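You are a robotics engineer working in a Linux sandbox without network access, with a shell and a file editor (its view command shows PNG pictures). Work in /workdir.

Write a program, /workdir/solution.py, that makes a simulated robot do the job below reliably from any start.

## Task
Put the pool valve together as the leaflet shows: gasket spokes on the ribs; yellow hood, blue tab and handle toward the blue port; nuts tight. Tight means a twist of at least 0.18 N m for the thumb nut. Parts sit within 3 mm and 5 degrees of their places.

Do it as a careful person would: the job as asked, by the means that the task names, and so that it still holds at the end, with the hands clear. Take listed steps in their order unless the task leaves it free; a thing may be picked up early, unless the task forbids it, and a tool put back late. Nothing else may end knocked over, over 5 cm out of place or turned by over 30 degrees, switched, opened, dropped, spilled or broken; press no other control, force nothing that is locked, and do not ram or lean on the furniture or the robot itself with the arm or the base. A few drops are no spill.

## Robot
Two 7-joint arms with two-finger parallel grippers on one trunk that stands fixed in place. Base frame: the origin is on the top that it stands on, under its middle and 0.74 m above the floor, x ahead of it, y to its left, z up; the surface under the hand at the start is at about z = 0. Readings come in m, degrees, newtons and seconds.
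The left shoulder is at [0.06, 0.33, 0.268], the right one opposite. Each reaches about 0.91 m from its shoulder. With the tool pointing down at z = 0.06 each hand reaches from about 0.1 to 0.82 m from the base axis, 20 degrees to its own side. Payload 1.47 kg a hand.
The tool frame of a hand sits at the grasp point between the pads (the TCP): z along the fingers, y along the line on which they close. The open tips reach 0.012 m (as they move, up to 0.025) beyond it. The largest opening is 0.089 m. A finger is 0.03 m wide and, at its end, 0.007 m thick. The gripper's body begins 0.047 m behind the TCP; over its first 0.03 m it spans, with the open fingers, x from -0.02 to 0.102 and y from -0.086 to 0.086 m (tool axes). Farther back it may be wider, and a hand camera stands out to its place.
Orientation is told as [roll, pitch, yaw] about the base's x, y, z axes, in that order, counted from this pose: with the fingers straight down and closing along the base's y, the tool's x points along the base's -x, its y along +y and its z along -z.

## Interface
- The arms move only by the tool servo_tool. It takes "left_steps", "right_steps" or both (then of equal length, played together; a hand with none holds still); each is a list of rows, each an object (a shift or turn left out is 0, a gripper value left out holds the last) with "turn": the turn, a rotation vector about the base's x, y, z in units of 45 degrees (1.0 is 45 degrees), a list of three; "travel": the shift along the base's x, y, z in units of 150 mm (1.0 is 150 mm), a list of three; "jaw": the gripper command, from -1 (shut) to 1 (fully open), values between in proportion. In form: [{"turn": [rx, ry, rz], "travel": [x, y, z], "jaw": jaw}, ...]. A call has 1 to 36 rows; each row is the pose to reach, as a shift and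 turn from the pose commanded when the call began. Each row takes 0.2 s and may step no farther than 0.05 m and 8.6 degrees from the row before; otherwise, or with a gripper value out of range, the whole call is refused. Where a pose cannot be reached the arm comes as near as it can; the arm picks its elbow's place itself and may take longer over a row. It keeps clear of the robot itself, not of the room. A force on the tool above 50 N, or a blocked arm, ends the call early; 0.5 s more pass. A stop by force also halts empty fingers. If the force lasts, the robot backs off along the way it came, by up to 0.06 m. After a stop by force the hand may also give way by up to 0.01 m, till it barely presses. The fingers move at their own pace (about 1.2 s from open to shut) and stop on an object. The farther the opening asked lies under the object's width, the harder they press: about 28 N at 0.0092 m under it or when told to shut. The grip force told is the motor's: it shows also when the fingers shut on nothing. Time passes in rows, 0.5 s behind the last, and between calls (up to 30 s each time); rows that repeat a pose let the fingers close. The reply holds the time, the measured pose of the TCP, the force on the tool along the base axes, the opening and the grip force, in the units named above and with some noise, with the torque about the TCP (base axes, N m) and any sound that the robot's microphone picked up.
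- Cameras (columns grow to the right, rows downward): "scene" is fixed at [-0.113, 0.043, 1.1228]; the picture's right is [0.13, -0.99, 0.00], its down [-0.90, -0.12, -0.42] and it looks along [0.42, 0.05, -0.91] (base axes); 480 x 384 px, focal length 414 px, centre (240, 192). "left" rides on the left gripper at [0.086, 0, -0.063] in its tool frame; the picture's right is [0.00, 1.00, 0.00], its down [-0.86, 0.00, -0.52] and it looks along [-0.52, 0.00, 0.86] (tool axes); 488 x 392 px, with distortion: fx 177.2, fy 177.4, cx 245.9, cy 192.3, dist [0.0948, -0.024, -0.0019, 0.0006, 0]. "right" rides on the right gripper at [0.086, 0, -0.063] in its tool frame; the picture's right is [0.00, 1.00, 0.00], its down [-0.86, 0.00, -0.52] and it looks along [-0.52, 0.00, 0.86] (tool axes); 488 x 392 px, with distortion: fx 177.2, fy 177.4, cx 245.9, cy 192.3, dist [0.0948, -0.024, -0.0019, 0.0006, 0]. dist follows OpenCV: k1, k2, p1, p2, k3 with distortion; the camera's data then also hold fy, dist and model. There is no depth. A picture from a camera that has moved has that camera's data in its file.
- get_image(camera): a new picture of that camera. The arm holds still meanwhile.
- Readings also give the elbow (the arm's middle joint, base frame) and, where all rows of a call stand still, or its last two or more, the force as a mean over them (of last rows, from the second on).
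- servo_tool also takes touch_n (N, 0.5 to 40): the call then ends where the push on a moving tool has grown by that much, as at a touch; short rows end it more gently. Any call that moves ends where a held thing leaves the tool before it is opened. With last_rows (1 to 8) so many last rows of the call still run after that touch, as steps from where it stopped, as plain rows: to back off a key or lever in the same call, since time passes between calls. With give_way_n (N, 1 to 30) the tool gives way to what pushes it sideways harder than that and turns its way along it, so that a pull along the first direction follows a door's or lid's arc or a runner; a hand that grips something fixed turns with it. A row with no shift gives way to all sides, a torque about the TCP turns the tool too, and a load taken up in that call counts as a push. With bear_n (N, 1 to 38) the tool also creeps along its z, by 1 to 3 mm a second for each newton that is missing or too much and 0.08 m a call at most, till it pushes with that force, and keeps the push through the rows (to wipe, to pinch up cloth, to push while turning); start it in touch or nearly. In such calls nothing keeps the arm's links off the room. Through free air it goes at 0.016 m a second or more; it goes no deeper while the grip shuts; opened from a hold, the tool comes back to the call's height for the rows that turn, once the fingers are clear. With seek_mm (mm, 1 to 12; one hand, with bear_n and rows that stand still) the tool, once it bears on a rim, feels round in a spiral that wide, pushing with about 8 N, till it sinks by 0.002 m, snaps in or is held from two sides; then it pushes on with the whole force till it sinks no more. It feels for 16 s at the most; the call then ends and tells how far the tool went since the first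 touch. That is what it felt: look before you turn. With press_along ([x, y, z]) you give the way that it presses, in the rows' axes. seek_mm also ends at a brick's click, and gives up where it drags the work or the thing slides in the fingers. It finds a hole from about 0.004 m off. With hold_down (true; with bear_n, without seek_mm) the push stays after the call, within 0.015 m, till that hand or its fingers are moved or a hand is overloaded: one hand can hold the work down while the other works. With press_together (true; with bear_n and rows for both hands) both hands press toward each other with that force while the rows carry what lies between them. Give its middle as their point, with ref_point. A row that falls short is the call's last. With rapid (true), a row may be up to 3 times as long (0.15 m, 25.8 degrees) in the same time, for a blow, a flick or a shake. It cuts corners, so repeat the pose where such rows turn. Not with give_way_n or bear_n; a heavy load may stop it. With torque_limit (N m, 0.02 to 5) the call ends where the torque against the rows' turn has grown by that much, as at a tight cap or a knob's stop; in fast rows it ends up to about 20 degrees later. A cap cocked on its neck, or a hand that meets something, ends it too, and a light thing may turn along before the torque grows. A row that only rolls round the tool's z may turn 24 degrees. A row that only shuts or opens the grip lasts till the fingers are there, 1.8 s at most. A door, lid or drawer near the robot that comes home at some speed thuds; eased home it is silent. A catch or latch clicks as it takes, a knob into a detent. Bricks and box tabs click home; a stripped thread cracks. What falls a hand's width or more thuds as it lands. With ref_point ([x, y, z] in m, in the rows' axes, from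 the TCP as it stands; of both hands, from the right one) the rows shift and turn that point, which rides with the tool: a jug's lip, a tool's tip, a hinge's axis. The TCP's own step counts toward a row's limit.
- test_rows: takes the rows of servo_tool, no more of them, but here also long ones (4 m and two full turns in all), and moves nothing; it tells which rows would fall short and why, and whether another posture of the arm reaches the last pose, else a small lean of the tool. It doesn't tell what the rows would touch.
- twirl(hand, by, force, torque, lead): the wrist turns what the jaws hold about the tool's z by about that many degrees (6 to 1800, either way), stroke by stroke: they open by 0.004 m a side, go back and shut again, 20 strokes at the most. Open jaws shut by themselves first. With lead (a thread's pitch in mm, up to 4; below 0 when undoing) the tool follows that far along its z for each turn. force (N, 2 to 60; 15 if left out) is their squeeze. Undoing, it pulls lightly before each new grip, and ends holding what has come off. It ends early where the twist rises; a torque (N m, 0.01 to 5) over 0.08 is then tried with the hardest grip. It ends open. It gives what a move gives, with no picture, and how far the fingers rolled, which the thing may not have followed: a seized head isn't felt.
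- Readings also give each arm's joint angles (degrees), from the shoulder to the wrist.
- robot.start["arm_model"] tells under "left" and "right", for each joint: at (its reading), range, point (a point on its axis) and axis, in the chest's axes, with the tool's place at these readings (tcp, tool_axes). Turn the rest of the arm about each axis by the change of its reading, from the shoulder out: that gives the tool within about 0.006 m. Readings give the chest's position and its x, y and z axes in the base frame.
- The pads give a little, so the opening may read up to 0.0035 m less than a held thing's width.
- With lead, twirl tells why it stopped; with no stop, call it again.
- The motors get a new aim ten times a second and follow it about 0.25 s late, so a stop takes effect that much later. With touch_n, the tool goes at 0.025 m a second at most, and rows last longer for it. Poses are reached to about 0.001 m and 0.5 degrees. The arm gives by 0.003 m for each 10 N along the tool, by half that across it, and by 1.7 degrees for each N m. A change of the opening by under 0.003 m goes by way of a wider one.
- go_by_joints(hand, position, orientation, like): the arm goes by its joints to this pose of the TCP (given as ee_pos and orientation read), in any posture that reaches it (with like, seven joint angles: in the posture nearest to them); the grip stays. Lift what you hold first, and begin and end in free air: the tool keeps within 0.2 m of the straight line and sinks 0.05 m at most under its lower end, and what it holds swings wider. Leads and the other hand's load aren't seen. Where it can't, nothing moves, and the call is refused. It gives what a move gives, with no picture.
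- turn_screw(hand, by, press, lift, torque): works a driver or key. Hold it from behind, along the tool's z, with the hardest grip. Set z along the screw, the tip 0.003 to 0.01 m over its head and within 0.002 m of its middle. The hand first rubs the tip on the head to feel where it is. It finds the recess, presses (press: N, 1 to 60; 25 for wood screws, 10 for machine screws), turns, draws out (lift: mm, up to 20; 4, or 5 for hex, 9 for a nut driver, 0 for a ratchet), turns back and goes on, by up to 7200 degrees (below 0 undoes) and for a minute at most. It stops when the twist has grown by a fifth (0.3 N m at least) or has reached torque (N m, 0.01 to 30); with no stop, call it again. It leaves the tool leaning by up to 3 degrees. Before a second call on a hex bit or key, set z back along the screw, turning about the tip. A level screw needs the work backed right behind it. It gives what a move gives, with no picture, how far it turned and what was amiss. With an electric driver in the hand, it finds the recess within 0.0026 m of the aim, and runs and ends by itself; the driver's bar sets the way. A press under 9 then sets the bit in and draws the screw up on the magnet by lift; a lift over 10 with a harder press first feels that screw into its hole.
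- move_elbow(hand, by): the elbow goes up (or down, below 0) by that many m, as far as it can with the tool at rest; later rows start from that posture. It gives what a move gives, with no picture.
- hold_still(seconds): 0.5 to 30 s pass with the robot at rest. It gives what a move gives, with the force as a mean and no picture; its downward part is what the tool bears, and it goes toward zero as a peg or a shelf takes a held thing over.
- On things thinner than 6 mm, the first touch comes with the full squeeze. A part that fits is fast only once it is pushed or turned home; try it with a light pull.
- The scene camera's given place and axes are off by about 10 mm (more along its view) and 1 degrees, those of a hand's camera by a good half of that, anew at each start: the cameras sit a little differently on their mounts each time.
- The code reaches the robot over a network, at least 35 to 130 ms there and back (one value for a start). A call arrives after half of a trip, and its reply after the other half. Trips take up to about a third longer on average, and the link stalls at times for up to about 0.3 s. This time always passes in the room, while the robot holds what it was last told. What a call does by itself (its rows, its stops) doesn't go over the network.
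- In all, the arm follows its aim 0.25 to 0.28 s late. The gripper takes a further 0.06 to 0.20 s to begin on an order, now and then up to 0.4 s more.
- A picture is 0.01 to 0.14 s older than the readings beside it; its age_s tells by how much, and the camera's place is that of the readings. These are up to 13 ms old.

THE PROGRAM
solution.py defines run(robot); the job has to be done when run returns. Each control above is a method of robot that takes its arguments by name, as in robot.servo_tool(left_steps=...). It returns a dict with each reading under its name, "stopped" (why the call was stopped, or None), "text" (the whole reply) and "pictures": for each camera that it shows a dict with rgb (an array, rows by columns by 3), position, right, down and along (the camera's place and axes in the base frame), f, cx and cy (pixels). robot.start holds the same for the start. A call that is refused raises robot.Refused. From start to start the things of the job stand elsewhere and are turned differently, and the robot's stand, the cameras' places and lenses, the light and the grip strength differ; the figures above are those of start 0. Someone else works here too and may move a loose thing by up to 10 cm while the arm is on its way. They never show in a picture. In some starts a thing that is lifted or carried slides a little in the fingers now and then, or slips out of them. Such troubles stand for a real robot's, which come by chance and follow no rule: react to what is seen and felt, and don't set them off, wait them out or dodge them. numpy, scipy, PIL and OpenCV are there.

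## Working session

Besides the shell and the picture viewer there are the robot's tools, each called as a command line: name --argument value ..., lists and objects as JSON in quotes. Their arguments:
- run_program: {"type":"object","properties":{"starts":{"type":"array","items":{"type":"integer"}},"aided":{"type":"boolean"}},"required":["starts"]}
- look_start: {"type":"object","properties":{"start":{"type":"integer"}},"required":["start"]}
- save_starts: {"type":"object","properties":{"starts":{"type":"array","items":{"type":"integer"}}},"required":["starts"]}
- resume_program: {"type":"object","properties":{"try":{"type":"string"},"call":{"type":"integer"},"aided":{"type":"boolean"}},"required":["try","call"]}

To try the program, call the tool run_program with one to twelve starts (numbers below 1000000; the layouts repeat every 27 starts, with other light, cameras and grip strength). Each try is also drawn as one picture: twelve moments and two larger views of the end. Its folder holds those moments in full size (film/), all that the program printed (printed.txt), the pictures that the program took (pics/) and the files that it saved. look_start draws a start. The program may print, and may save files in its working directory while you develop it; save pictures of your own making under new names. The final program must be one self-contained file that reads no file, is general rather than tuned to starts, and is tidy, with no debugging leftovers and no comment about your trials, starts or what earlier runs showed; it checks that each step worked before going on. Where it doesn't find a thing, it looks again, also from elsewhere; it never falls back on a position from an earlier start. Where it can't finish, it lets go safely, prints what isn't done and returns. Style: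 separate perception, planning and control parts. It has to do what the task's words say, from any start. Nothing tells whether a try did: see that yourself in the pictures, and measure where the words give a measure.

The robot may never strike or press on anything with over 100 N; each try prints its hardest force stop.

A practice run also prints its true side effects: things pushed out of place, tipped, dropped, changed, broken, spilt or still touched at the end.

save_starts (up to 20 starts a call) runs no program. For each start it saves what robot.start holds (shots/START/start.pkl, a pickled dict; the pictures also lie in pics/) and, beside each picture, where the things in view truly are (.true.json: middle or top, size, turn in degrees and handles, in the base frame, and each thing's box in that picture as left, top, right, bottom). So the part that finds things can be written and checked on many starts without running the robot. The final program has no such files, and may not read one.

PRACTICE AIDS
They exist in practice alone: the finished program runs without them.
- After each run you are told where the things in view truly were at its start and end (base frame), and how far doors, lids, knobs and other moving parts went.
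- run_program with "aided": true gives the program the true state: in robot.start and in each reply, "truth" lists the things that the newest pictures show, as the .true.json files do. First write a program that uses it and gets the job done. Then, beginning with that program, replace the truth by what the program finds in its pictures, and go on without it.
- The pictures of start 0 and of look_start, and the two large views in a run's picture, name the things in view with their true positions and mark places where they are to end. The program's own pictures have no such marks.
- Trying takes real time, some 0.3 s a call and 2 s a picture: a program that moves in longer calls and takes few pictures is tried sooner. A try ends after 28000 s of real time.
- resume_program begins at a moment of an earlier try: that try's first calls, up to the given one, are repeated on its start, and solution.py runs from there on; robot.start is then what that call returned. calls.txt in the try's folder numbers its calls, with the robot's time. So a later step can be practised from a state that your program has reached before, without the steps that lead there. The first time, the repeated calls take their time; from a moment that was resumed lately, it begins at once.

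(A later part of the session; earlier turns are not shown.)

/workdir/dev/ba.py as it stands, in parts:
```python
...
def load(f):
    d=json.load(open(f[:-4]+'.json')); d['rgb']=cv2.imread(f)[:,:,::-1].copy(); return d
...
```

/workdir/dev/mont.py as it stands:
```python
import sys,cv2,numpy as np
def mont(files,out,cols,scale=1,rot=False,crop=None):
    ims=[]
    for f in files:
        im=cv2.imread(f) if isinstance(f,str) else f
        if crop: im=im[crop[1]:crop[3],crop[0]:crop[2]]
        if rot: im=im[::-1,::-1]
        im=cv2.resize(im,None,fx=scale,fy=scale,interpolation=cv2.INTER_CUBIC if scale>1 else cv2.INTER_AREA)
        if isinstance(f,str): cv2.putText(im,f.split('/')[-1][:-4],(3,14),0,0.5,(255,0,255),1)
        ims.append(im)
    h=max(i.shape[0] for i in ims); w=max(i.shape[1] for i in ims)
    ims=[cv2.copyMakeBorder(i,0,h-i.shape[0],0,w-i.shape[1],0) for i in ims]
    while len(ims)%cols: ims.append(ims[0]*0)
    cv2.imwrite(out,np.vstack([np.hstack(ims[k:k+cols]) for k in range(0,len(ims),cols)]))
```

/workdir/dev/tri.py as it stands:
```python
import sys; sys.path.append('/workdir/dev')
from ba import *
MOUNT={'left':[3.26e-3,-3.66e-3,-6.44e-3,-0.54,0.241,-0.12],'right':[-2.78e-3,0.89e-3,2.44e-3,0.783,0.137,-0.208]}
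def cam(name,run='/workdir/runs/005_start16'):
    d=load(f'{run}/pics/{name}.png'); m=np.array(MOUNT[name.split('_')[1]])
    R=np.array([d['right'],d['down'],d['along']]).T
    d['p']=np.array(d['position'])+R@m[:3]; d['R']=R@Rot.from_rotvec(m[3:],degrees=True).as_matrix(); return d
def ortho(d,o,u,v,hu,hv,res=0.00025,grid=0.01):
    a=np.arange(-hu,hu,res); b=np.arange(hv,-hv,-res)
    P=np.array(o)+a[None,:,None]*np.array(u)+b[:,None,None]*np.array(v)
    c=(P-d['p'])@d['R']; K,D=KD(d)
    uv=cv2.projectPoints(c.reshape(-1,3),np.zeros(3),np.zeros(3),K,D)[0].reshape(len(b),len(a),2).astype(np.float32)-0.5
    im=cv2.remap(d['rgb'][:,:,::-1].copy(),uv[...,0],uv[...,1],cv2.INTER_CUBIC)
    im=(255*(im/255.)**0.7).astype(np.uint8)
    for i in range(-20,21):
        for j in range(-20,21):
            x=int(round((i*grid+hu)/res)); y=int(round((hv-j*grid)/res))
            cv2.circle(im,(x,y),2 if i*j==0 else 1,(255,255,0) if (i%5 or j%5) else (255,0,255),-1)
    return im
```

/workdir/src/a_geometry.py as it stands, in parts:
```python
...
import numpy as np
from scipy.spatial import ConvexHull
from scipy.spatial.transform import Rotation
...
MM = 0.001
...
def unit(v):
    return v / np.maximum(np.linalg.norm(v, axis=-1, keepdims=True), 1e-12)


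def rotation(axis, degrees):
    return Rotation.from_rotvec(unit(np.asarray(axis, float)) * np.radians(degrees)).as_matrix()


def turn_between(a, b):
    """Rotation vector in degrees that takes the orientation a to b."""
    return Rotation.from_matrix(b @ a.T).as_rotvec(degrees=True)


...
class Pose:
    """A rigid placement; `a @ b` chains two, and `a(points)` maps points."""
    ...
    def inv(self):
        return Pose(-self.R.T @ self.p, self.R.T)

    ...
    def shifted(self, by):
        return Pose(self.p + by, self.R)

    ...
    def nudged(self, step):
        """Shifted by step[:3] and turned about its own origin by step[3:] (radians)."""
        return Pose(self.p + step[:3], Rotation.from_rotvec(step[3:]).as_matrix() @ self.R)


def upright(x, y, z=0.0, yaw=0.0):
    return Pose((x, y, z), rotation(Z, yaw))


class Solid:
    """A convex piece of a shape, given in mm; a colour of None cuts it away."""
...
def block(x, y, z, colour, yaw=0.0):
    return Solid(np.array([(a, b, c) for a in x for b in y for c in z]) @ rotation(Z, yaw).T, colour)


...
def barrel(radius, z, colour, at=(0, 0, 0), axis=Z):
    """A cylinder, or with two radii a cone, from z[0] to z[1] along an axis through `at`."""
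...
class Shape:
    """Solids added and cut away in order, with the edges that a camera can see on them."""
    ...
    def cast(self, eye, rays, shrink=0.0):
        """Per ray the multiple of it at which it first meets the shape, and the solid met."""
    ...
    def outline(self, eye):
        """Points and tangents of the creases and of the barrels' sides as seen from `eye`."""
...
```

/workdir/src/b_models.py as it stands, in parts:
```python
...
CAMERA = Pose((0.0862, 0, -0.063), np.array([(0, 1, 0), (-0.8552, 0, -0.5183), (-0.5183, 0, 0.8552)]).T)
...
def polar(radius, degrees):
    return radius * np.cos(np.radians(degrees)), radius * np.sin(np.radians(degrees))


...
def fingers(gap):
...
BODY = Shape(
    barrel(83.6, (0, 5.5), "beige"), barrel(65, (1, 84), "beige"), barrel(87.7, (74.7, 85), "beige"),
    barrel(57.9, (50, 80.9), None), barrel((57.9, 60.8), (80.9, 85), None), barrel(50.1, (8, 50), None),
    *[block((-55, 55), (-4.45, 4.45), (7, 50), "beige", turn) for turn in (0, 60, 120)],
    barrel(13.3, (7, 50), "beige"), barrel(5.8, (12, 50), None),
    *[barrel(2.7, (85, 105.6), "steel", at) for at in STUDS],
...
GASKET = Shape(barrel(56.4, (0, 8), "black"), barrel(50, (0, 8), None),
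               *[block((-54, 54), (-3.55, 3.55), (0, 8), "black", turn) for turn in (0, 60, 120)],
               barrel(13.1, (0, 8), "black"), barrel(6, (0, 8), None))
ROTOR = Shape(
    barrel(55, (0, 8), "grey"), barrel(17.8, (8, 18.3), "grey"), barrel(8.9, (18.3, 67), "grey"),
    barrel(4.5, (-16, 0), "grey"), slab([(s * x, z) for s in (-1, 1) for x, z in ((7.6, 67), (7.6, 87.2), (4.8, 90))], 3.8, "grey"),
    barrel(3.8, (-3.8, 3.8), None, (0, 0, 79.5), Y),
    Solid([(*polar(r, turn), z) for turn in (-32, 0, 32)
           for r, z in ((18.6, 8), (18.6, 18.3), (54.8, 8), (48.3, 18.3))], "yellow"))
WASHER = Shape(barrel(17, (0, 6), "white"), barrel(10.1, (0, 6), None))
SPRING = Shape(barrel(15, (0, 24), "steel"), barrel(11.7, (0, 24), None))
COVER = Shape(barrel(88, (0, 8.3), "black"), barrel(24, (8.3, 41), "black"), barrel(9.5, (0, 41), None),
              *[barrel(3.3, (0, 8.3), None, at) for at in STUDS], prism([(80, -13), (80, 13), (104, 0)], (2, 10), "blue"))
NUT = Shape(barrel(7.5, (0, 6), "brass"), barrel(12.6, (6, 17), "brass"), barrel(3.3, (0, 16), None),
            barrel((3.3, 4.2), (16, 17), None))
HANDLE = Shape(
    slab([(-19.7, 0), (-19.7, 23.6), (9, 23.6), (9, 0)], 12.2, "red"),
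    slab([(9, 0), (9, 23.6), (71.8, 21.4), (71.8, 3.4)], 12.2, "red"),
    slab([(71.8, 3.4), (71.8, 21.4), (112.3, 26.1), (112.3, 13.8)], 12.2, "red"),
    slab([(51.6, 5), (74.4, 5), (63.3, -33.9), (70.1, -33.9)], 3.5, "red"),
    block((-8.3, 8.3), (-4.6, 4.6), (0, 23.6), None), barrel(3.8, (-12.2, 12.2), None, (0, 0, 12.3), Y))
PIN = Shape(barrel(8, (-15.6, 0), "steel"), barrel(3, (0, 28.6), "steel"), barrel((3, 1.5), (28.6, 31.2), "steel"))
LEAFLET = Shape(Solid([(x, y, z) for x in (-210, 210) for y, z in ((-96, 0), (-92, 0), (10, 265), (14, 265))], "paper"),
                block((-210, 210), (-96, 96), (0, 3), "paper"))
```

View /tmp/a.png

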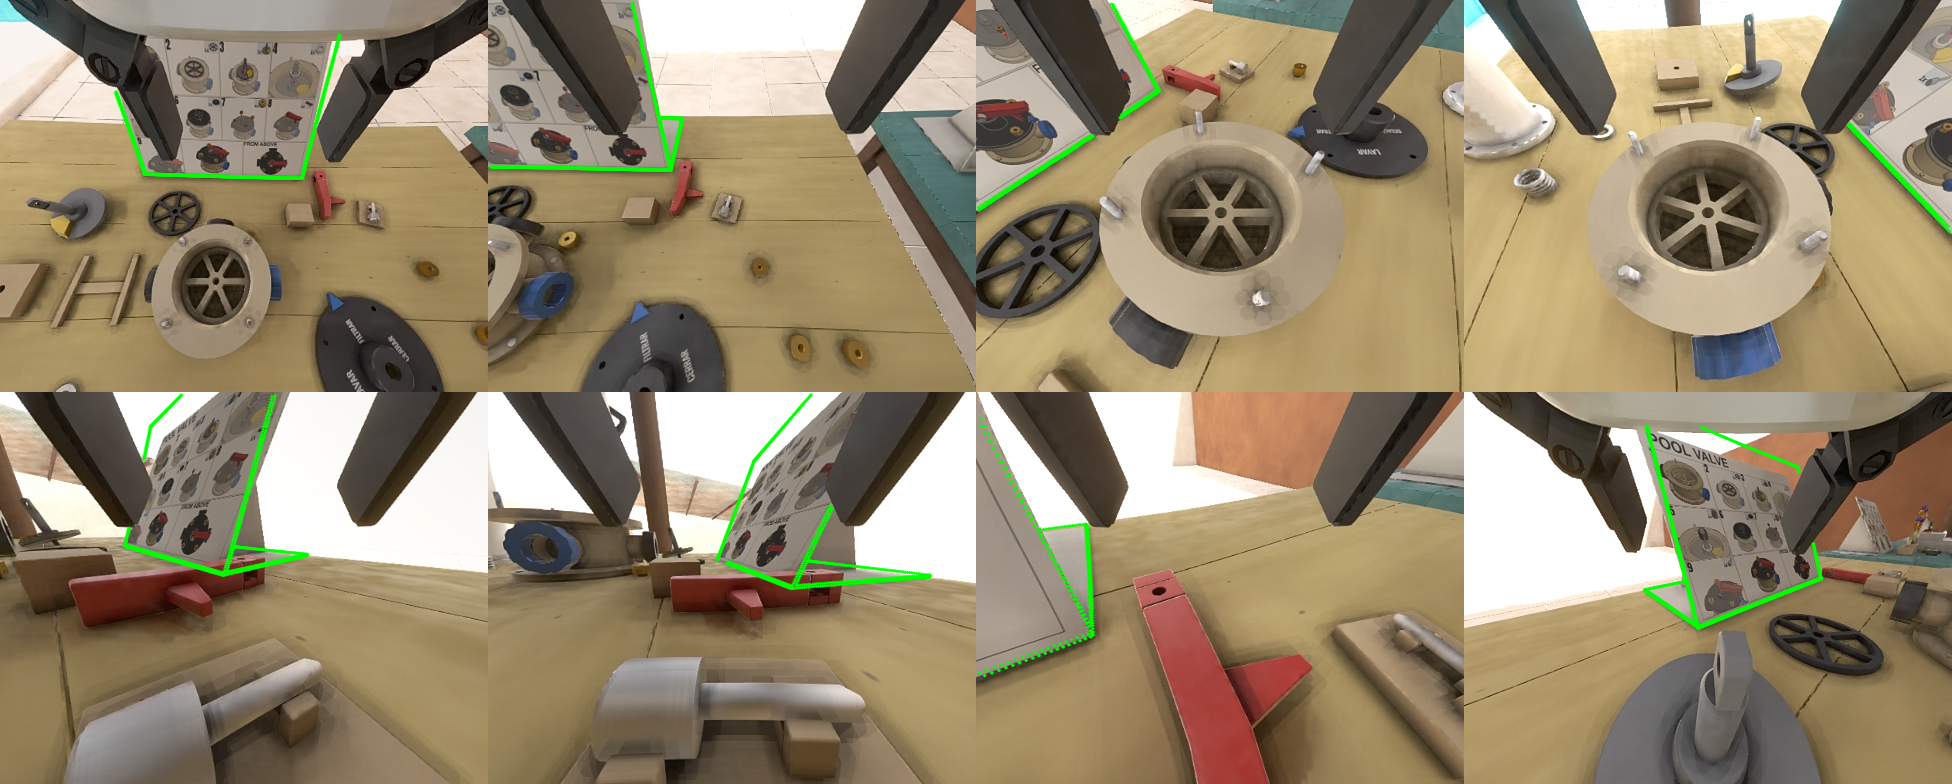

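```bash
cd /workdir && python3 - <<'E'
s=open('src/b_models.py').read()
s=s[:s.index('LEAFLET =')]
s+='''LEAFLET = Shape(Solid([(x, y, z) for x in (-210, 210) for y, z in ((-95, 0), (-90, 0), (45, 265), (50, 265))], "grey"),
                block((-210, 210), (-95, 96), (0, 3), "grey"))
ARM_BASE = Shape(barrel(64, (0, 14), "white"), barrel(50, (14, 200), "white"), barrel(60, (200, 320), "white"))
POLE = Shape(block((-130, 55), (-45, 45), (0, 130), "black"), block((-130, 10), (-30, 30), (130, 900), "black"))


class Kind:
    """A sort of thing: its shape, its symmetry about z in degrees (0: round) and how it may rest.

    `rests` lists attitudes, each with the height of its support; `mark` is a second colour
    that tells which way the thing points.
    """

    def __init__(self, name, shape, colour, period, rests=((np.eye(3), 0),), mark=None):
        self.name, self.shape, self.colour, self.period, self.mark = name, shape, colour, period, mark
        self.rests = rests

    def resting_poses(self):
        """The poses in which it may lie with its middle over the origin."""
        poses = []
        for attitude, support in self.rests:
            period = self.period if abs(attitude[2, 2]) > 0.999 else 360
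            step = 45 if self.shape.radius < 0.02 else 10 if period < 100 else 15 if len(self.rests) < 6 else 30
            for yaw in np.arange(0, max(period, 1), step):
                R = rotation(Z, yaw) @ attitude
                middle = R @ self.shape.middle
                poses.append(Pose((-middle[0], -middle[1], support * MM - (self.shape.corners @ R[2]).min()), R))
        return poses


FLAT, ON_SIDE = np.eye(3), rotation(X, 90)
KINDS = {kind.name: kind for kind in (
    Kind("body", BODY, "beige", 360, mark="blue"),
    Kind("leaflet", LEAFLET, "grey", 360),
    Kind("gasket", GASKET, "black", 60, ((FLAT, 0), (FLAT, 12))),
    Kind("rotor", ROTOR, "grey", 360, [(FLAT, 6)] + [(rotation((*polar(1, way), 0), lean), 0)
         for lean, step in ((17, 45), (120, 90)) for way in range(0, 360, step)], mark="yellow"),
    Kind("washer", WASHER, "white", 0, ((FLAT, 0), (FLAT, 8))),
    Kind("spring", SPRING, "steel", 0, ((FLAT, 0), (ON_SIDE, 0))),
    Kind("cover", COVER, "black", 360, mark="blue"),
    Kind("nut", NUT, "brass", 0, ((FLAT, 0), (rotation(X, 180), 0), (ON_SIDE, 0))),
    Kind("handle", HANDLE, "red", 360, ((ON_SIDE, 0), (ON_SIDE.T, 0), (FLAT, 0), (rotation(Y, -22), 0))),
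    Kind("pin", PIN, "steel", 0, ((ON_SIDE, 10), (rotation(X, 100), 0))))}
'''
open('src/b_models.py','w').write(s)
E
cat > src/c_view.py <<'E'

# ======================================================================================
# Perception: pictures, and fitting shapes to them
# ======================================================================================

WORK_AREA = np.array([(0.0, -0.72), (0.74, 0.72)])


def table_grid(box, step, height=0.0):
    xs, ys = (np.arange(low, high, step) for low, high in box.T)
    return np.stack(np.broadcast_arrays(xs[:, None], ys, height), -1)


def sample(image, pixels):
    """Bilinear samples of an image at an array of pixels."""
    flat, width = pixels.reshape(-1, 2), 1024
    padded = np.zeros(((len(flat) // width + 1) * width, 2), np.float32)
    padded[:len(flat)] = flat
    values = cv2.remap(image, padded.reshape(-1, width, 2), None, cv2.INTER_LINEAR, borderMode=cv2.BORDER_REPLICATE)
    return values.reshape(-1, *image.shape[2:])[:len(flat)].reshape(*pixels.shape[:-1], *image.shape[2:])


def ramp(values, low, high):
    return np.clip((values - low) / (high - low), 0, 1)


class Camera:
    """A hand camera: its true place on the tool, and the tint in which it shows the table."""

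    def __init__(self):
        self.mount, self.table_tint = CAMERA, None

    def learn_tint(self, views):
        tints = []
        for view in views:
            points = table_grid(WORK_AREA, 0.02).reshape(-1, 3)
            tints.append(sample(view.tints(), view.project(points[view.sees(points)])))
        tints = np.vstack(tints)
        warm = tints[:, 1] < np.percentile(tints[:, 1], 25) + 0.1
        self.table_tint = np.median(tints[warm], axis=0)

    def find_mount(self, views):
        """Places the camera to a few mm by the dark outline of the open fingers."""
        shape, eye = fingers(round(views[0].gap, 3)), CAMERA.p
        points, tangents = shape.outline(eye)
        out = unit(np.cross(tangents, points - eye))
        ahead, behind = (np.isfinite(shape.cast(eye, points + s * MM * out - eye)[0]) for s in (1, -1))
        rim = (ahead != behind) & (points[:, 2] > -0.02)
        points, out = points[rim], np.where(ahead[rim, None], -out[rim], out[rim])
        light = np.log(np.max([view.image.mean(2) for view in views], axis=0) + 10)
        best = np.zeros(3)
        for spans, steps, width in (((16, 16, 42), (2, 2, 3), 2.0), ((3, 3, 5), (0.5, 0.5, 1), 0.8)):
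            axes = [np.arange(-span, span + 0.01, step) * MM for span, step in zip(spans, steps)]
            shifts = best + np.stack(np.meshgrid(*axes), -1).reshape(-1, 3)
            smooth = cv2.GaussianBlur(light, (0, 0), width)
            outside, inside = (sample(smooth, views[0].project(
                CAMERA.inv(points + s * width * MM * out) - shifts[:, None], Pose())) for s in (1, -1))
            best = shifts[(np.clip(outside - inside, -0.5, 0.5).mean(1) - 0.3 * inside.std(1)).argmax()]
        self.mount = CAMERA @ Pose(best)


class View:
    """One picture of a hand camera, with the pose and opening of that hand."""

    def __init__(self, picture, camera, tool, gap):
        self.image = np.asarray(picture["rgb"], np.float32)
        self.focal = np.array([picture["f"], picture.get("fy", picture["f"])])
        self.centre = np.array([picture["cx"], picture["cy"]]) - 0.5
        self.lens = picture.get("dist", [0.0] * 5)
        self.size = np.array(self.image.shape[1::-1])
        self.camera, self.tool, self.gap, self.masks = camera, tool, gap, {}

    @property
    def eye(self):
        return self.tool @ self.camera.mount

    def project(self, points, eye=None):
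        """Pixels of base-frame points; those out of the lens's field land far outside."""
        eye = eye or self.eye
        local = (points - eye.p) @ eye.R
        depth = np.maximum(local[..., 2], 1e-4)
        x, y = local[..., 0] / depth, local[..., 1] / depth
        r2 = np.minimum(x * x + y * y, 3.5)
        k1, k2, p1, p2, k3 = self.lens
        radial = 1 + r2 * (k1 + r2 * (k2 + r2 * k3))
        bent = np.stack([x * radial + 2 * p1 * x * y + p2 * (r2 + 2 * x * x),
                         y * radial + 2 * p2 * x * y + p1 * (r2 + 2 * y * y)], -1)
        return np.where((r2 < 3.5)[..., None], bent * self.focal + self.centre, -1e3)

    def sees(self, points, screens=(), past_fingers=True):
        """Which points lie in the picture and behind neither the own gripper nor a (shape, pose) screen."""
        pixels, eye = self.project(points), self.eye.p
        seen = ((pixels > 2) & (pixels < self.size - 3)).all(-1)
        rays = points - eye
        gripper = [(fingers(round(self.gap, 3)), self.tool, -0.7 * MM)] if past_fingers else []
        for shape, pose, shrink in gripper + [(shape, pose, 0.2 * MM) for shape, pose in screens]:
            centre = pose(shape.middle) - eye
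            along = np.clip(rays @ centre / (rays * rays).sum(1), 0, 1)
            near = seen & (np.linalg.norm(along[:, None] * rays - centre, axis=1) < shape.radius)
            if near.any():
                seen[near] = shape.cast(pose.inv(eye), rays[near] @ pose.R, shrink)[0] > 0.995
        return seen

    def tints(self):
        """Per pixel the logarithms of red over green, of blue over red, and of green."""
        red, green, blue = cv2.split(np.log(cv2.GaussianBlur(self.image, (0, 0), 0.5) + 4))
        return cv2.merge([red - green, blue - red, green])

    def likeness(self, colour):
        """Per pixel, from 0 to 1, how much it looks like that colour next to the table's."""
        if colour not in self.masks:
            redness, coolness, light = cv2.split(self.tints() - self.camera.table_tint)
            red, blue = ramp(redness, 0.35, 0.55), ramp(coolness, 0.85, 1.15)
            neutral, gold = ramp(coolness, 0.22, 0.42) * (1 - blue), ramp(coolness, -0.12, -0.3) * (1 - red)
            self.masks[colour] = {
                "red": red, "blue": blue, "grey": neutral, "steel": neutral, "brass": gold, "yellow": gold,
                "white": neutral * ramp(light, -0.6, -0.15),
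                "black": ramp(coolness, 0.12, 0.32) * (1 - blue) * ramp(light, -0.1, -0.5),
                "beige": ramp(coolness, 0.06, 0.13) * ramp(coolness, 0.42, 0.3),
                "table": ramp(np.abs(coolness), 0.15, 0.08)}[colour].astype(np.float32)
        return self.masks[colour]


class Trace:
    """The edges of a shape that one view should show, and the contrast found across them."""

    STEP = 0.5

    def __init__(self, shape, pose, view, screens, reach):
        self.view, eye = view, pose.inv(view.eye.p)
        points, tangents = shape.outline(eye)
        keep = np.flatnonzero(view.sees(pose(points), screens))
        keep = keep[shape.cast(eye, points[keep] - eye, 0.15 * MM)[0] > 0.99]
        pixels = view.project(pose(points[keep]))
        along = view.project(pose(points[keep] + MM * tangents[keep])) - pixels
        distinct = np.linalg.norm(along, axis=1) > 0.1
        self.points, self.pixels, along = points[keep[distinct]], pixels[distinct], unit(along[distinct])
        self.normals = along @ [[0, 1], [-1, 0]]
        steps = np.arange(-reach - 1, reach + 1.01, self.STEP)
        across = self.pixels[:, None] + steps[:, None] * self.normals[:, None]
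        profile = sum(sample(view.image, across + s * along[:, None]) for s in (-1, 0, 1)) / 3
        change = np.linalg.norm(profile[:, 2:] - profile[:, :-2], axis=2)
        self.contrast = change / np.sqrt(profile.sum((1, 2))[:, None] / (3 * len(steps)) + 30)
        self.offsets = steps[1:-1]

    def errors(self, pose, eye=None):
        """How far the shape's edges at this pose lie from where the trace was laid."""
        return ((self.view.project(pose(self.points), eye) - self.pixels) * self.normals).sum(1)

    def match(self, expected, spread):
        """Per point how far the strongest near edge lies from the expected place, and its weight."""
        left, middle, right = self.contrast[:, :-2], self.contrast[:, 1:-1], self.contrast[:, 2:]
        apart = (self.offsets[1:-1] - expected[:, None]) / spread
        merit = np.where((middle >= left) & (middle > right), np.sqrt(middle) * np.exp(-0.5 * apart ** 2), 0)
        rows, best = np.arange(len(merit)), merit.argmax(1)
        a, b, c = left[rows, best], middle[rows, best], right[rows, best]
        found = self.offsets[1:-1][best] + self.STEP * np.clip(0.5 * (c - a) / (2 * b - a - c + 1e-9), -1, 1)
        miss = found - expected
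        return miss, (merit[rows, best] > 0) * b ** 2 / (b ** 2 + 0.64) / (1 + (2 * miss / spread) ** 2)


def slopes(function, step=1e-5):
    """A function's value at six zeros, and its derivatives there."""
    value = function(np.zeros(6))
    return value, np.stack([(function(step * e) - value) / step for e in np.eye(6)], 1)


def stiffness(slack, axes=np.eye(3)):
    """How firmly a guess is held that may be off by `slack` (three mm, three degrees) in these axes."""
    turn = np.kron(np.eye(2), axes)
    return turn @ np.diag(1 / (np.multiply(slack, [MM] * 3 + [np.radians(1)] * 3)) ** 2) @ turn.T


def fit(shape, guess, views, firmness, screens=(), spreads=(2.5, 1.5, 0.8), cameras=()):
    """The pose near `guess` at which the shape's edges match the views, and the share of edges found.

    The mounts of the given cameras are corrected along with it.
    """
    pose, mounts, support = guess, [camera.mount for camera in cameras], 0.0
    for spread in spreads:
        traces = [Trace(shape, pose, view, screens, np.ceil(2.5 * spread)) for view in views]
        for _ in range(2):
            normal = block_diag(firmness, *[stiffness((2, 2, 3, 1, 1, 1), CAMERA.R)] * len(cameras))
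            pairs = [(pose, guess)] + [(camera.mount, mount) for camera, mount in zip(cameras, mounts)]
            pull = normal @ np.hstack([np.r_[b.p - a.p, np.radians(turn_between(a.R, b.R))] for a, b in pairs])
            weights = []
            for trace in traces:
                view = trace.view
                expected, by_pose = slopes(lambda s: trace.errors(pose.nudged(s)))
                jacobian = np.hstack([by_pose] + [
                    slopes(lambda s: trace.errors(pose, view.tool @ camera.mount.nudged(s)))[1]
                    if camera is view.camera else 0 * by_pose for camera in cameras])
                miss, weight = trace.match(expected, spread)
                weights.append(weight)
                weighted = jacobian.T * weight / (0.3 * spread) ** 2 / np.sqrt(1 + len(miss) / 10)
                normal, pull = normal + weighted @ jacobian, pull + weighted @ miss
            step = np.linalg.solve(normal, pull).reshape(-1, 6)
            pose, support = pose.nudged(step[0]), np.hstack(weights).sum() / (len(np.hstack(weights)) + 10)
            for camera, correction in zip(cameras, step[1:]):
                camera.mount = camera.mount.nudged(correction)
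    return pose, support
E
cat > src/d_search.py <<'E'

# ======================================================================================
# Perception: finding things by their colours
# ======================================================================================

PROBES = np.array([polar(np.sqrt((i + 0.5) / 500), 137.508 * i) for i in range(500)])
ON_TABLE = stiffness((15, 15, 4, 6, 6, 25))


def table_map(views, colour, box, height, screens, step=0.004):
    """How much each place at this height shows the colour in the views, and the places."""
    grid = table_grid(box, step, height)
    coarse = grid[1::3, 1::3]
    total, weights = np.zeros(grid.shape[:2]), np.full(grid.shape[:2], 1e-3)
    for view in views:
        seen = view.sees(coarse.reshape(-1, 3), screens) / np.linalg.norm(coarse.reshape(-1, 3) - view.eye.p, axis=1) ** 3
        weight = cv2.resize(seen.reshape(coarse.shape[:2]), grid.shape[1::-1], interpolation=cv2.INTER_NEAREST)
        total, weights = total + weight * sample(view.likeness(colour), view.project(grid)), weights + weight
    return total / weights, grid


def blobs(kind, views, box, screens, count):
    """Places where the kind's colour stands out in a patch of about its size."""
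    step, size = 0.004, min(kind.shape.radius, 0.12)
    height = np.median([pose(kind.shape.corners)[:, 2].mean() for pose in kind.resting_poses()])
    shown, grid = table_map(views, kind.colour, box, min(height, 0.06), screens, step)
    relief = (cv2.GaussianBlur(shown, (0, 0), 0.5 * size / step)
              - 0.8 * cv2.GaussianBlur(shown, (0, 0), 1.2 * size / step))
    peaks = np.argwhere((relief == maximum_filter(relief, int(size / step) + 1)) & (relief > max(0.02, 0.25 * relief.max())))
    peaks = sorted(peaks, key=lambda at: -relief[tuple(at)])[:count]
    return [grid[tuple(at)] * (1, 1, 0) for at in peaks]


def colour_match(kind, pose, view, screens, shifts=np.zeros((1, 3))):
    """Per shift of the thing how well its area agrees with its colour's, and how much of it is in sight."""
    shape, eye, centre = kind.shape, view.eye.p, pose(kind.shape.middle)
    across = unit(np.cross(centre - eye, (0.31, 0.53, 0.19)))
    probes = centre + 1.25 * shape.radius * PROBES @ [across, unit(np.cross(centre - eye, across))]
    if kind.mark:
        corners = next(solid.corners for solid in shape.solids if solid.colour == kind.mark)
        probes = np.vstack([probes, pose((2 * corners + corners.mean(0)) / 3)])
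    reach, solid = shape.cast(pose.inv(eye), (probes - eye) @ pose.R)
    points = eye + np.where(solid < 0, 1, reach)[:, None] * (probes - eye)
    seen, colours = view.sees(points, screens), np.array([s.colour for s in shape.solids] + ["none"])[solid]
    pixels = view.project(points) + (view.project(centre + shifts) - view.project(centre))[:, None]
    own = (colours == kind.colour) & (np.arange(len(probes)) < len(PROBES))
    inside, outside, marked = (np.flatnonzero(seen & group) for group in (own, solid < 0, colours == kind.mark))
    shown = view.likeness(kind.colour)
    match = sample(shown, pixels[:, inside]).sum(1) / (len(inside) + 0.7 * sample(shown, pixels[:, outside]).sum(1) + 1)
    if kind.mark:
        match *= 0.5 + 0.5 * (sample(view.likeness(kind.mark), pixels[:, marked]).sum(1) + 0.5) / (len(marked) + 1)
    return match, len(inside) / max(own.sum(), 1)


def agreement(kind, pose, views, screens, shifts=np.zeros((1, 3))):
    """The colour match over several views; what none of them shows well counts for little."""
    matches, shares = zip(*[colour_match(kind, pose, view, screens, shifts) for view in views])
    weights = np.square(shares)
    return weights @ matches / max(weights.sum(), 0.3)


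def best_views(views, shape, place, screens, count):
    """The views that show most of a place, from nearest."""
    points = place + 0.7 * shape.radius * np.c_[PROBES[::25], np.zeros(20)] + (0, 0, 0.01)
    merits = [view.sees(points, screens).mean() ** 2 / np.linalg.norm(view.eye.p - place) for view in views]
    return [views[i] for i in np.argsort(merits)[::-1][:count] if merits[i] > 0]


def sight(kind, pose, views, screens, firmness=ON_TABLE, spreads=(2.5, 1.5, 0.8)):
    """Fits a thing near a pose, and rates from 0 to 1 whether it is truly there."""
    pose, support = fit(kind.shape, pose, views, firmness, screens, spreads)
    return agreement(kind, pose, views, screens)[0] * np.sqrt(min(1, 0.2 + 1.6 * support)), pose


def search(kind, views, screens, box=WORK_AREA, count=1):
    """(rating, pose) of the likeliest things of a kind that rest within a box, best first."""
    reach = min(0.45 * kind.shape.radius, 0.08)
    shifts = table_grid(np.array([(-reach, -reach), (1.01 * reach, 1.01 * reach)]), reach / 5).reshape(-1, 3)
    sightings = []
    for place in blobs(kind, views, box, screens, count + 4):
        near, guesses = best_views(views, kind.shape, place, screens, 3), []
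        for pose in kind.resting_poses() if near else ():
            match = agreement(kind, pose.shifted(place), near[:2], screens, shifts)
            guesses.append((match.max(), pose.shifted(place + shifts[match.argmax()])))
        guesses.sort(key=lambda guess: -guess[0])
        fits = [sight(kind, pose, near, screens) for match, pose in guesses[:3] if match > 0.2]
        if fits:
            sightings.append(max(fits, key=lambda sighting: sighting[0]))
    distinct = []
    for rating, pose in sorted(sightings, key=lambda sighting: -sighting[0]):
        if all(np.linalg.norm(pose(kind.shape.middle) - other(kind.shape.middle)) > kind.shape.radius for _, other in distinct):
            distinct.append((rating, pose))
    return distinct
E
sed -i 's/^from scipy.spatial import ConvexHull/from scipy.linalg import block_diag\nfrom scipy.ndimage import maximum_filter\nfrom scipy.spatial import ConvexHull/' src/a_geometry.py
mkdir -p dev/old && mv dev/m_*.py dev/t?.py dev/tri.py dev/ba.py dev/old_c_view.py dev/old/ && cp dev/eng.py dev/old/eng_old.py
cat > dev/eng.py <<'E'
import glob,json,sys,time,pickle
sys.path.append('/workdir/dev')
for _f in sorted(glob.glob('/workdir/src/[a-z]_*.py')): exec(compile(open(_f).read(),_f,'exec'))
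from mont import mont
np.set_printoptions(suppress=True,linewidth=200,precision=2)
def tp(r,s): return Pose(r[s+'_ee_pos'],Rotation.from_euler('xyz',r[s+'_orientation'],degrees=True).as_matrix()@np.diag([-1,1,-1]))
def ps(p): return '(%.1f %.1f %.1f y%.1f t%.1f)'%(*(p.p*1e3),p.yaw,p.tilt)
def overlay(v,items,scale=5,pad=12,box=None,gamma=0.8,rot=True,screens=(),dot=14):
    T=[Trace(s,p,v,screens,2) for s,p in items]; px=np.vstack([t.pixels for t in T]+[np.zeros((0,2))])
    if box is None:
        if not len(px): return np.zeros((50,50,3),np.uint8)
        box=[*np.maximum(px.min(0)-pad,0).astype(int),*np.minimum(px.max(0)+pad,v.size).astype(int)]
    im=(255*(v.image[box[1]:box[3],box[0]:box[2],::-1]/255)**gamma).astype(np.uint8)
    if scale>50: scale=scale/max(im.shape)
    im=cv2.resize(im,None,fx=scale,fy=scale,interpolation=cv2.INTER_CUBIC)
    for p in px:
        q=((p-box[:2]+0.5)*scale-0.5); cv2.circle(im,tuple((q*16).astype(int)),dot,(0,255,0),-1,cv2.LINE_AA,4)
    return im[::-1,::-1].copy() if rot else im
FULL=[0,0,488,392]
NAMES={'spoked gasket':'gasket','valve rotor':'rotor','thrust washer':'washer','valve spring':'spring','valve cover':'cover','thumb nut':'nut','valve handle':'handle','handle pin':'pin','leaflet':'leaflet'}
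def truth(n):
    T={}
    for f in glob.glob(f'/workdir/shots/{n}/pics/*.true.json'):
        for t in json.load(open(f))['things']: T[t['name'],tuple(t['centre'])]=t
    return list(T.values())
E
cat > dev/t1.py <<'E'
from eng import *
I=[]
for n in map(int,sys.argv[1:]):
    r=pickle.load(open(f'/workdir/shots/{n}/start.pkl','rb')); vs=[]
    for s in ('left','right'):
        c=Camera(); v=View(r['pictures'][s],c,tp(r,s),r[s+'_finger_gap']); c.find_mount([v]); c.learn_tint([v]); vs.append(v)
    scr=[(ARM_BASE,upright(.06,y)) for y in (.33,-.33)]+[(POLE,Pose())]; items=[]; T=truth(n)
    for k in ('leaflet','body','cover','rotor','gasket','handle','washer','spring','pin','nut'):
        t=time.time(); S=search(KINDS[k],vs,scr,count=4 if k=='nut' else 1); out=[]
        for sc,p in S[:6 if k=='nut' else 3]:
            d=[np.linalg.norm(p(KINDS[k].shape.middle)-x['centre'])*1e3 for x in T if NAMES.get(x['name'])==k]
            out.append('%.2f t%.0f d%.0f'%(sc,p.tilt,min(d+[999])))
        print(n,k,'%.1fs'%(time.time()-t),' | '.join(out))
        good=[(KINDS[k].shape,p) for sc,p in S[:4 if k=='nut' else 1] if sc>0.3]
        items+=good
        if k in('leaflet','body','cover','rotor'): scr+=good
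    I+=[overlay(v,items,1,box=FULL,dot=6) for v in vs]
mont(I,'/tmp/a.png',4)
E
cd dev && python3 t1.py 0 5 12 18
```

```text
0 leaflet 1.7s 0.42 t1 d37 | 0.28 t1 d708 | 0.16 t1 d506
0 body 1.2s 0.45 t1 d999
0 cover 0.5s 0.52 t1 d18 | 0.12 t3 d576
0 rotor 6.2s 0.37 t120 d999 | 0.27 t118 d999 | 0.22 t122 d999
0 gasket 0.6s 0.48 t2 d484 | 0.18 t3 d949 | 0.17 t6 d999
0 handle 1.4s 0.64 t90 d3
0 washer 0.3s 0.43 t16 d823 | 0.41 t1 d715 | 0.41 t12 d762
0 spring 0.7s 0.80 t1 d4 | 0.58 t7 d999 | 0.49 t87 d999
0 pin 1.7s 0.58 t103 d216 | 0.46 t102 d592 | 0.27 t96 d434
0 nut 0.8s 0.88 t10 d4 | 0.88 t6 d6 | 0.76 t7 d7 | 0.69 t4 d5 | 0.23 t83 d444
5 leaflet 2.3s 0.61 t1 d11 | 0.52 t1 d555 | 0.32 t2 d569
5 body 0.9s 0.48 t1 d999
5 cover 1.0s 0.44 t2 d11 | 0.12 t2 d591
5 rotor 8.0s 0.42 t118 d615 | 0.36 t119 d605 | 0.34 t122 d616
5 gasket 1.3s 0.69 t3 d7 | 0.39 t2 d412 | 0.17 t1 d956
5 handle 1.6s 0.76 t89 d9
5 washer 0.3s 0.48 t6 d889 | 0.48 t3 d515 | 0.43 t9 d207
5 spring 0.7s 0.84 t4 d7 | 0.65 t93 d594 | 0.63 t96 d999
5 pin 2.3s 0.47 t111 d677 | 0.34 t92 d364 | 0.25 t89 d398
5 nut 0.9s 0.86 t3 d3 | 0.64 t178 d3 | 0.45 t88 d342 | 0.34 t93 d295
12 leaflet 1.8s 0.59 t1 d5 | 0.43 t2 d710 | 0.18 t1 d558
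12 body 1.0s 0.40 t0 d999
12 cover 1.2s 0.42 t3 d6 | 0.14 t2 d417 | 0.14 t2 d589
12 rotor 7.9s 0.78 t16 d6 | 0.40 t123 d369 | 0.36 t122 d601
12 gasket 1.3s 0.64 t1 d5 | 0.38 t2 d408 | 0.14 t2 d884
12 handle 1.5s 0.84 t87 d10
12 washer 0.3s 0.45 t7 d616 | 0.44 t4 d897 | 0.43 t9 d955
12 spring 0.7s 0.61 t90 d871 | 0.51 t104 d813 | 0.49 t3 d643
12 pin 2.3s 0.37 t87 d332 | 0.33 t103 d287 | 0.26 t96 d239
12 nut 1.6s 0.88 t3 d2 | 0.88 t4 d4 | 0.59 t175 d3 | 0.53 t172 d4 | 0.35 t97 d82 | 0.32 t107 d155
18 leaflet 1.6s 0.49 t4 d832 | 0.43 t1 d20 | 0.19 t3 d624
18 body 0.8s 0.41 t2 d999
18 cover 1.6s 0.75 t4 d10
18 rotor 9.2s 0.34 t124 d788 | 0.34 t120 d999 | 0.33 t120 d491
18 gasket 1.6s 0.53 t1 d8 | 0.32 t1 d596 | 0.20 t6 d312
18 handle 1.2s 0.86 t2 d5
18 washer 0.4s 0.46 t11 d816 | 0.45 t5 d805 | 0.38 t3 d335
18 spring 0.6s 0.60 t92 d828 | 0.58 t14 d881 | 0.52 t84 d419
18 pin 1.9s 0.67 t104 d221 | 0.32 t106 d385 | 0.30 t96 d345
18 nut 1.1s 0.81 t13 d7 | 0.70 t5 d4 | 0.67 t2 d7 | 0.50 t96 d7 | 0.29 t68 d190 | 0.20 t91 d384
```

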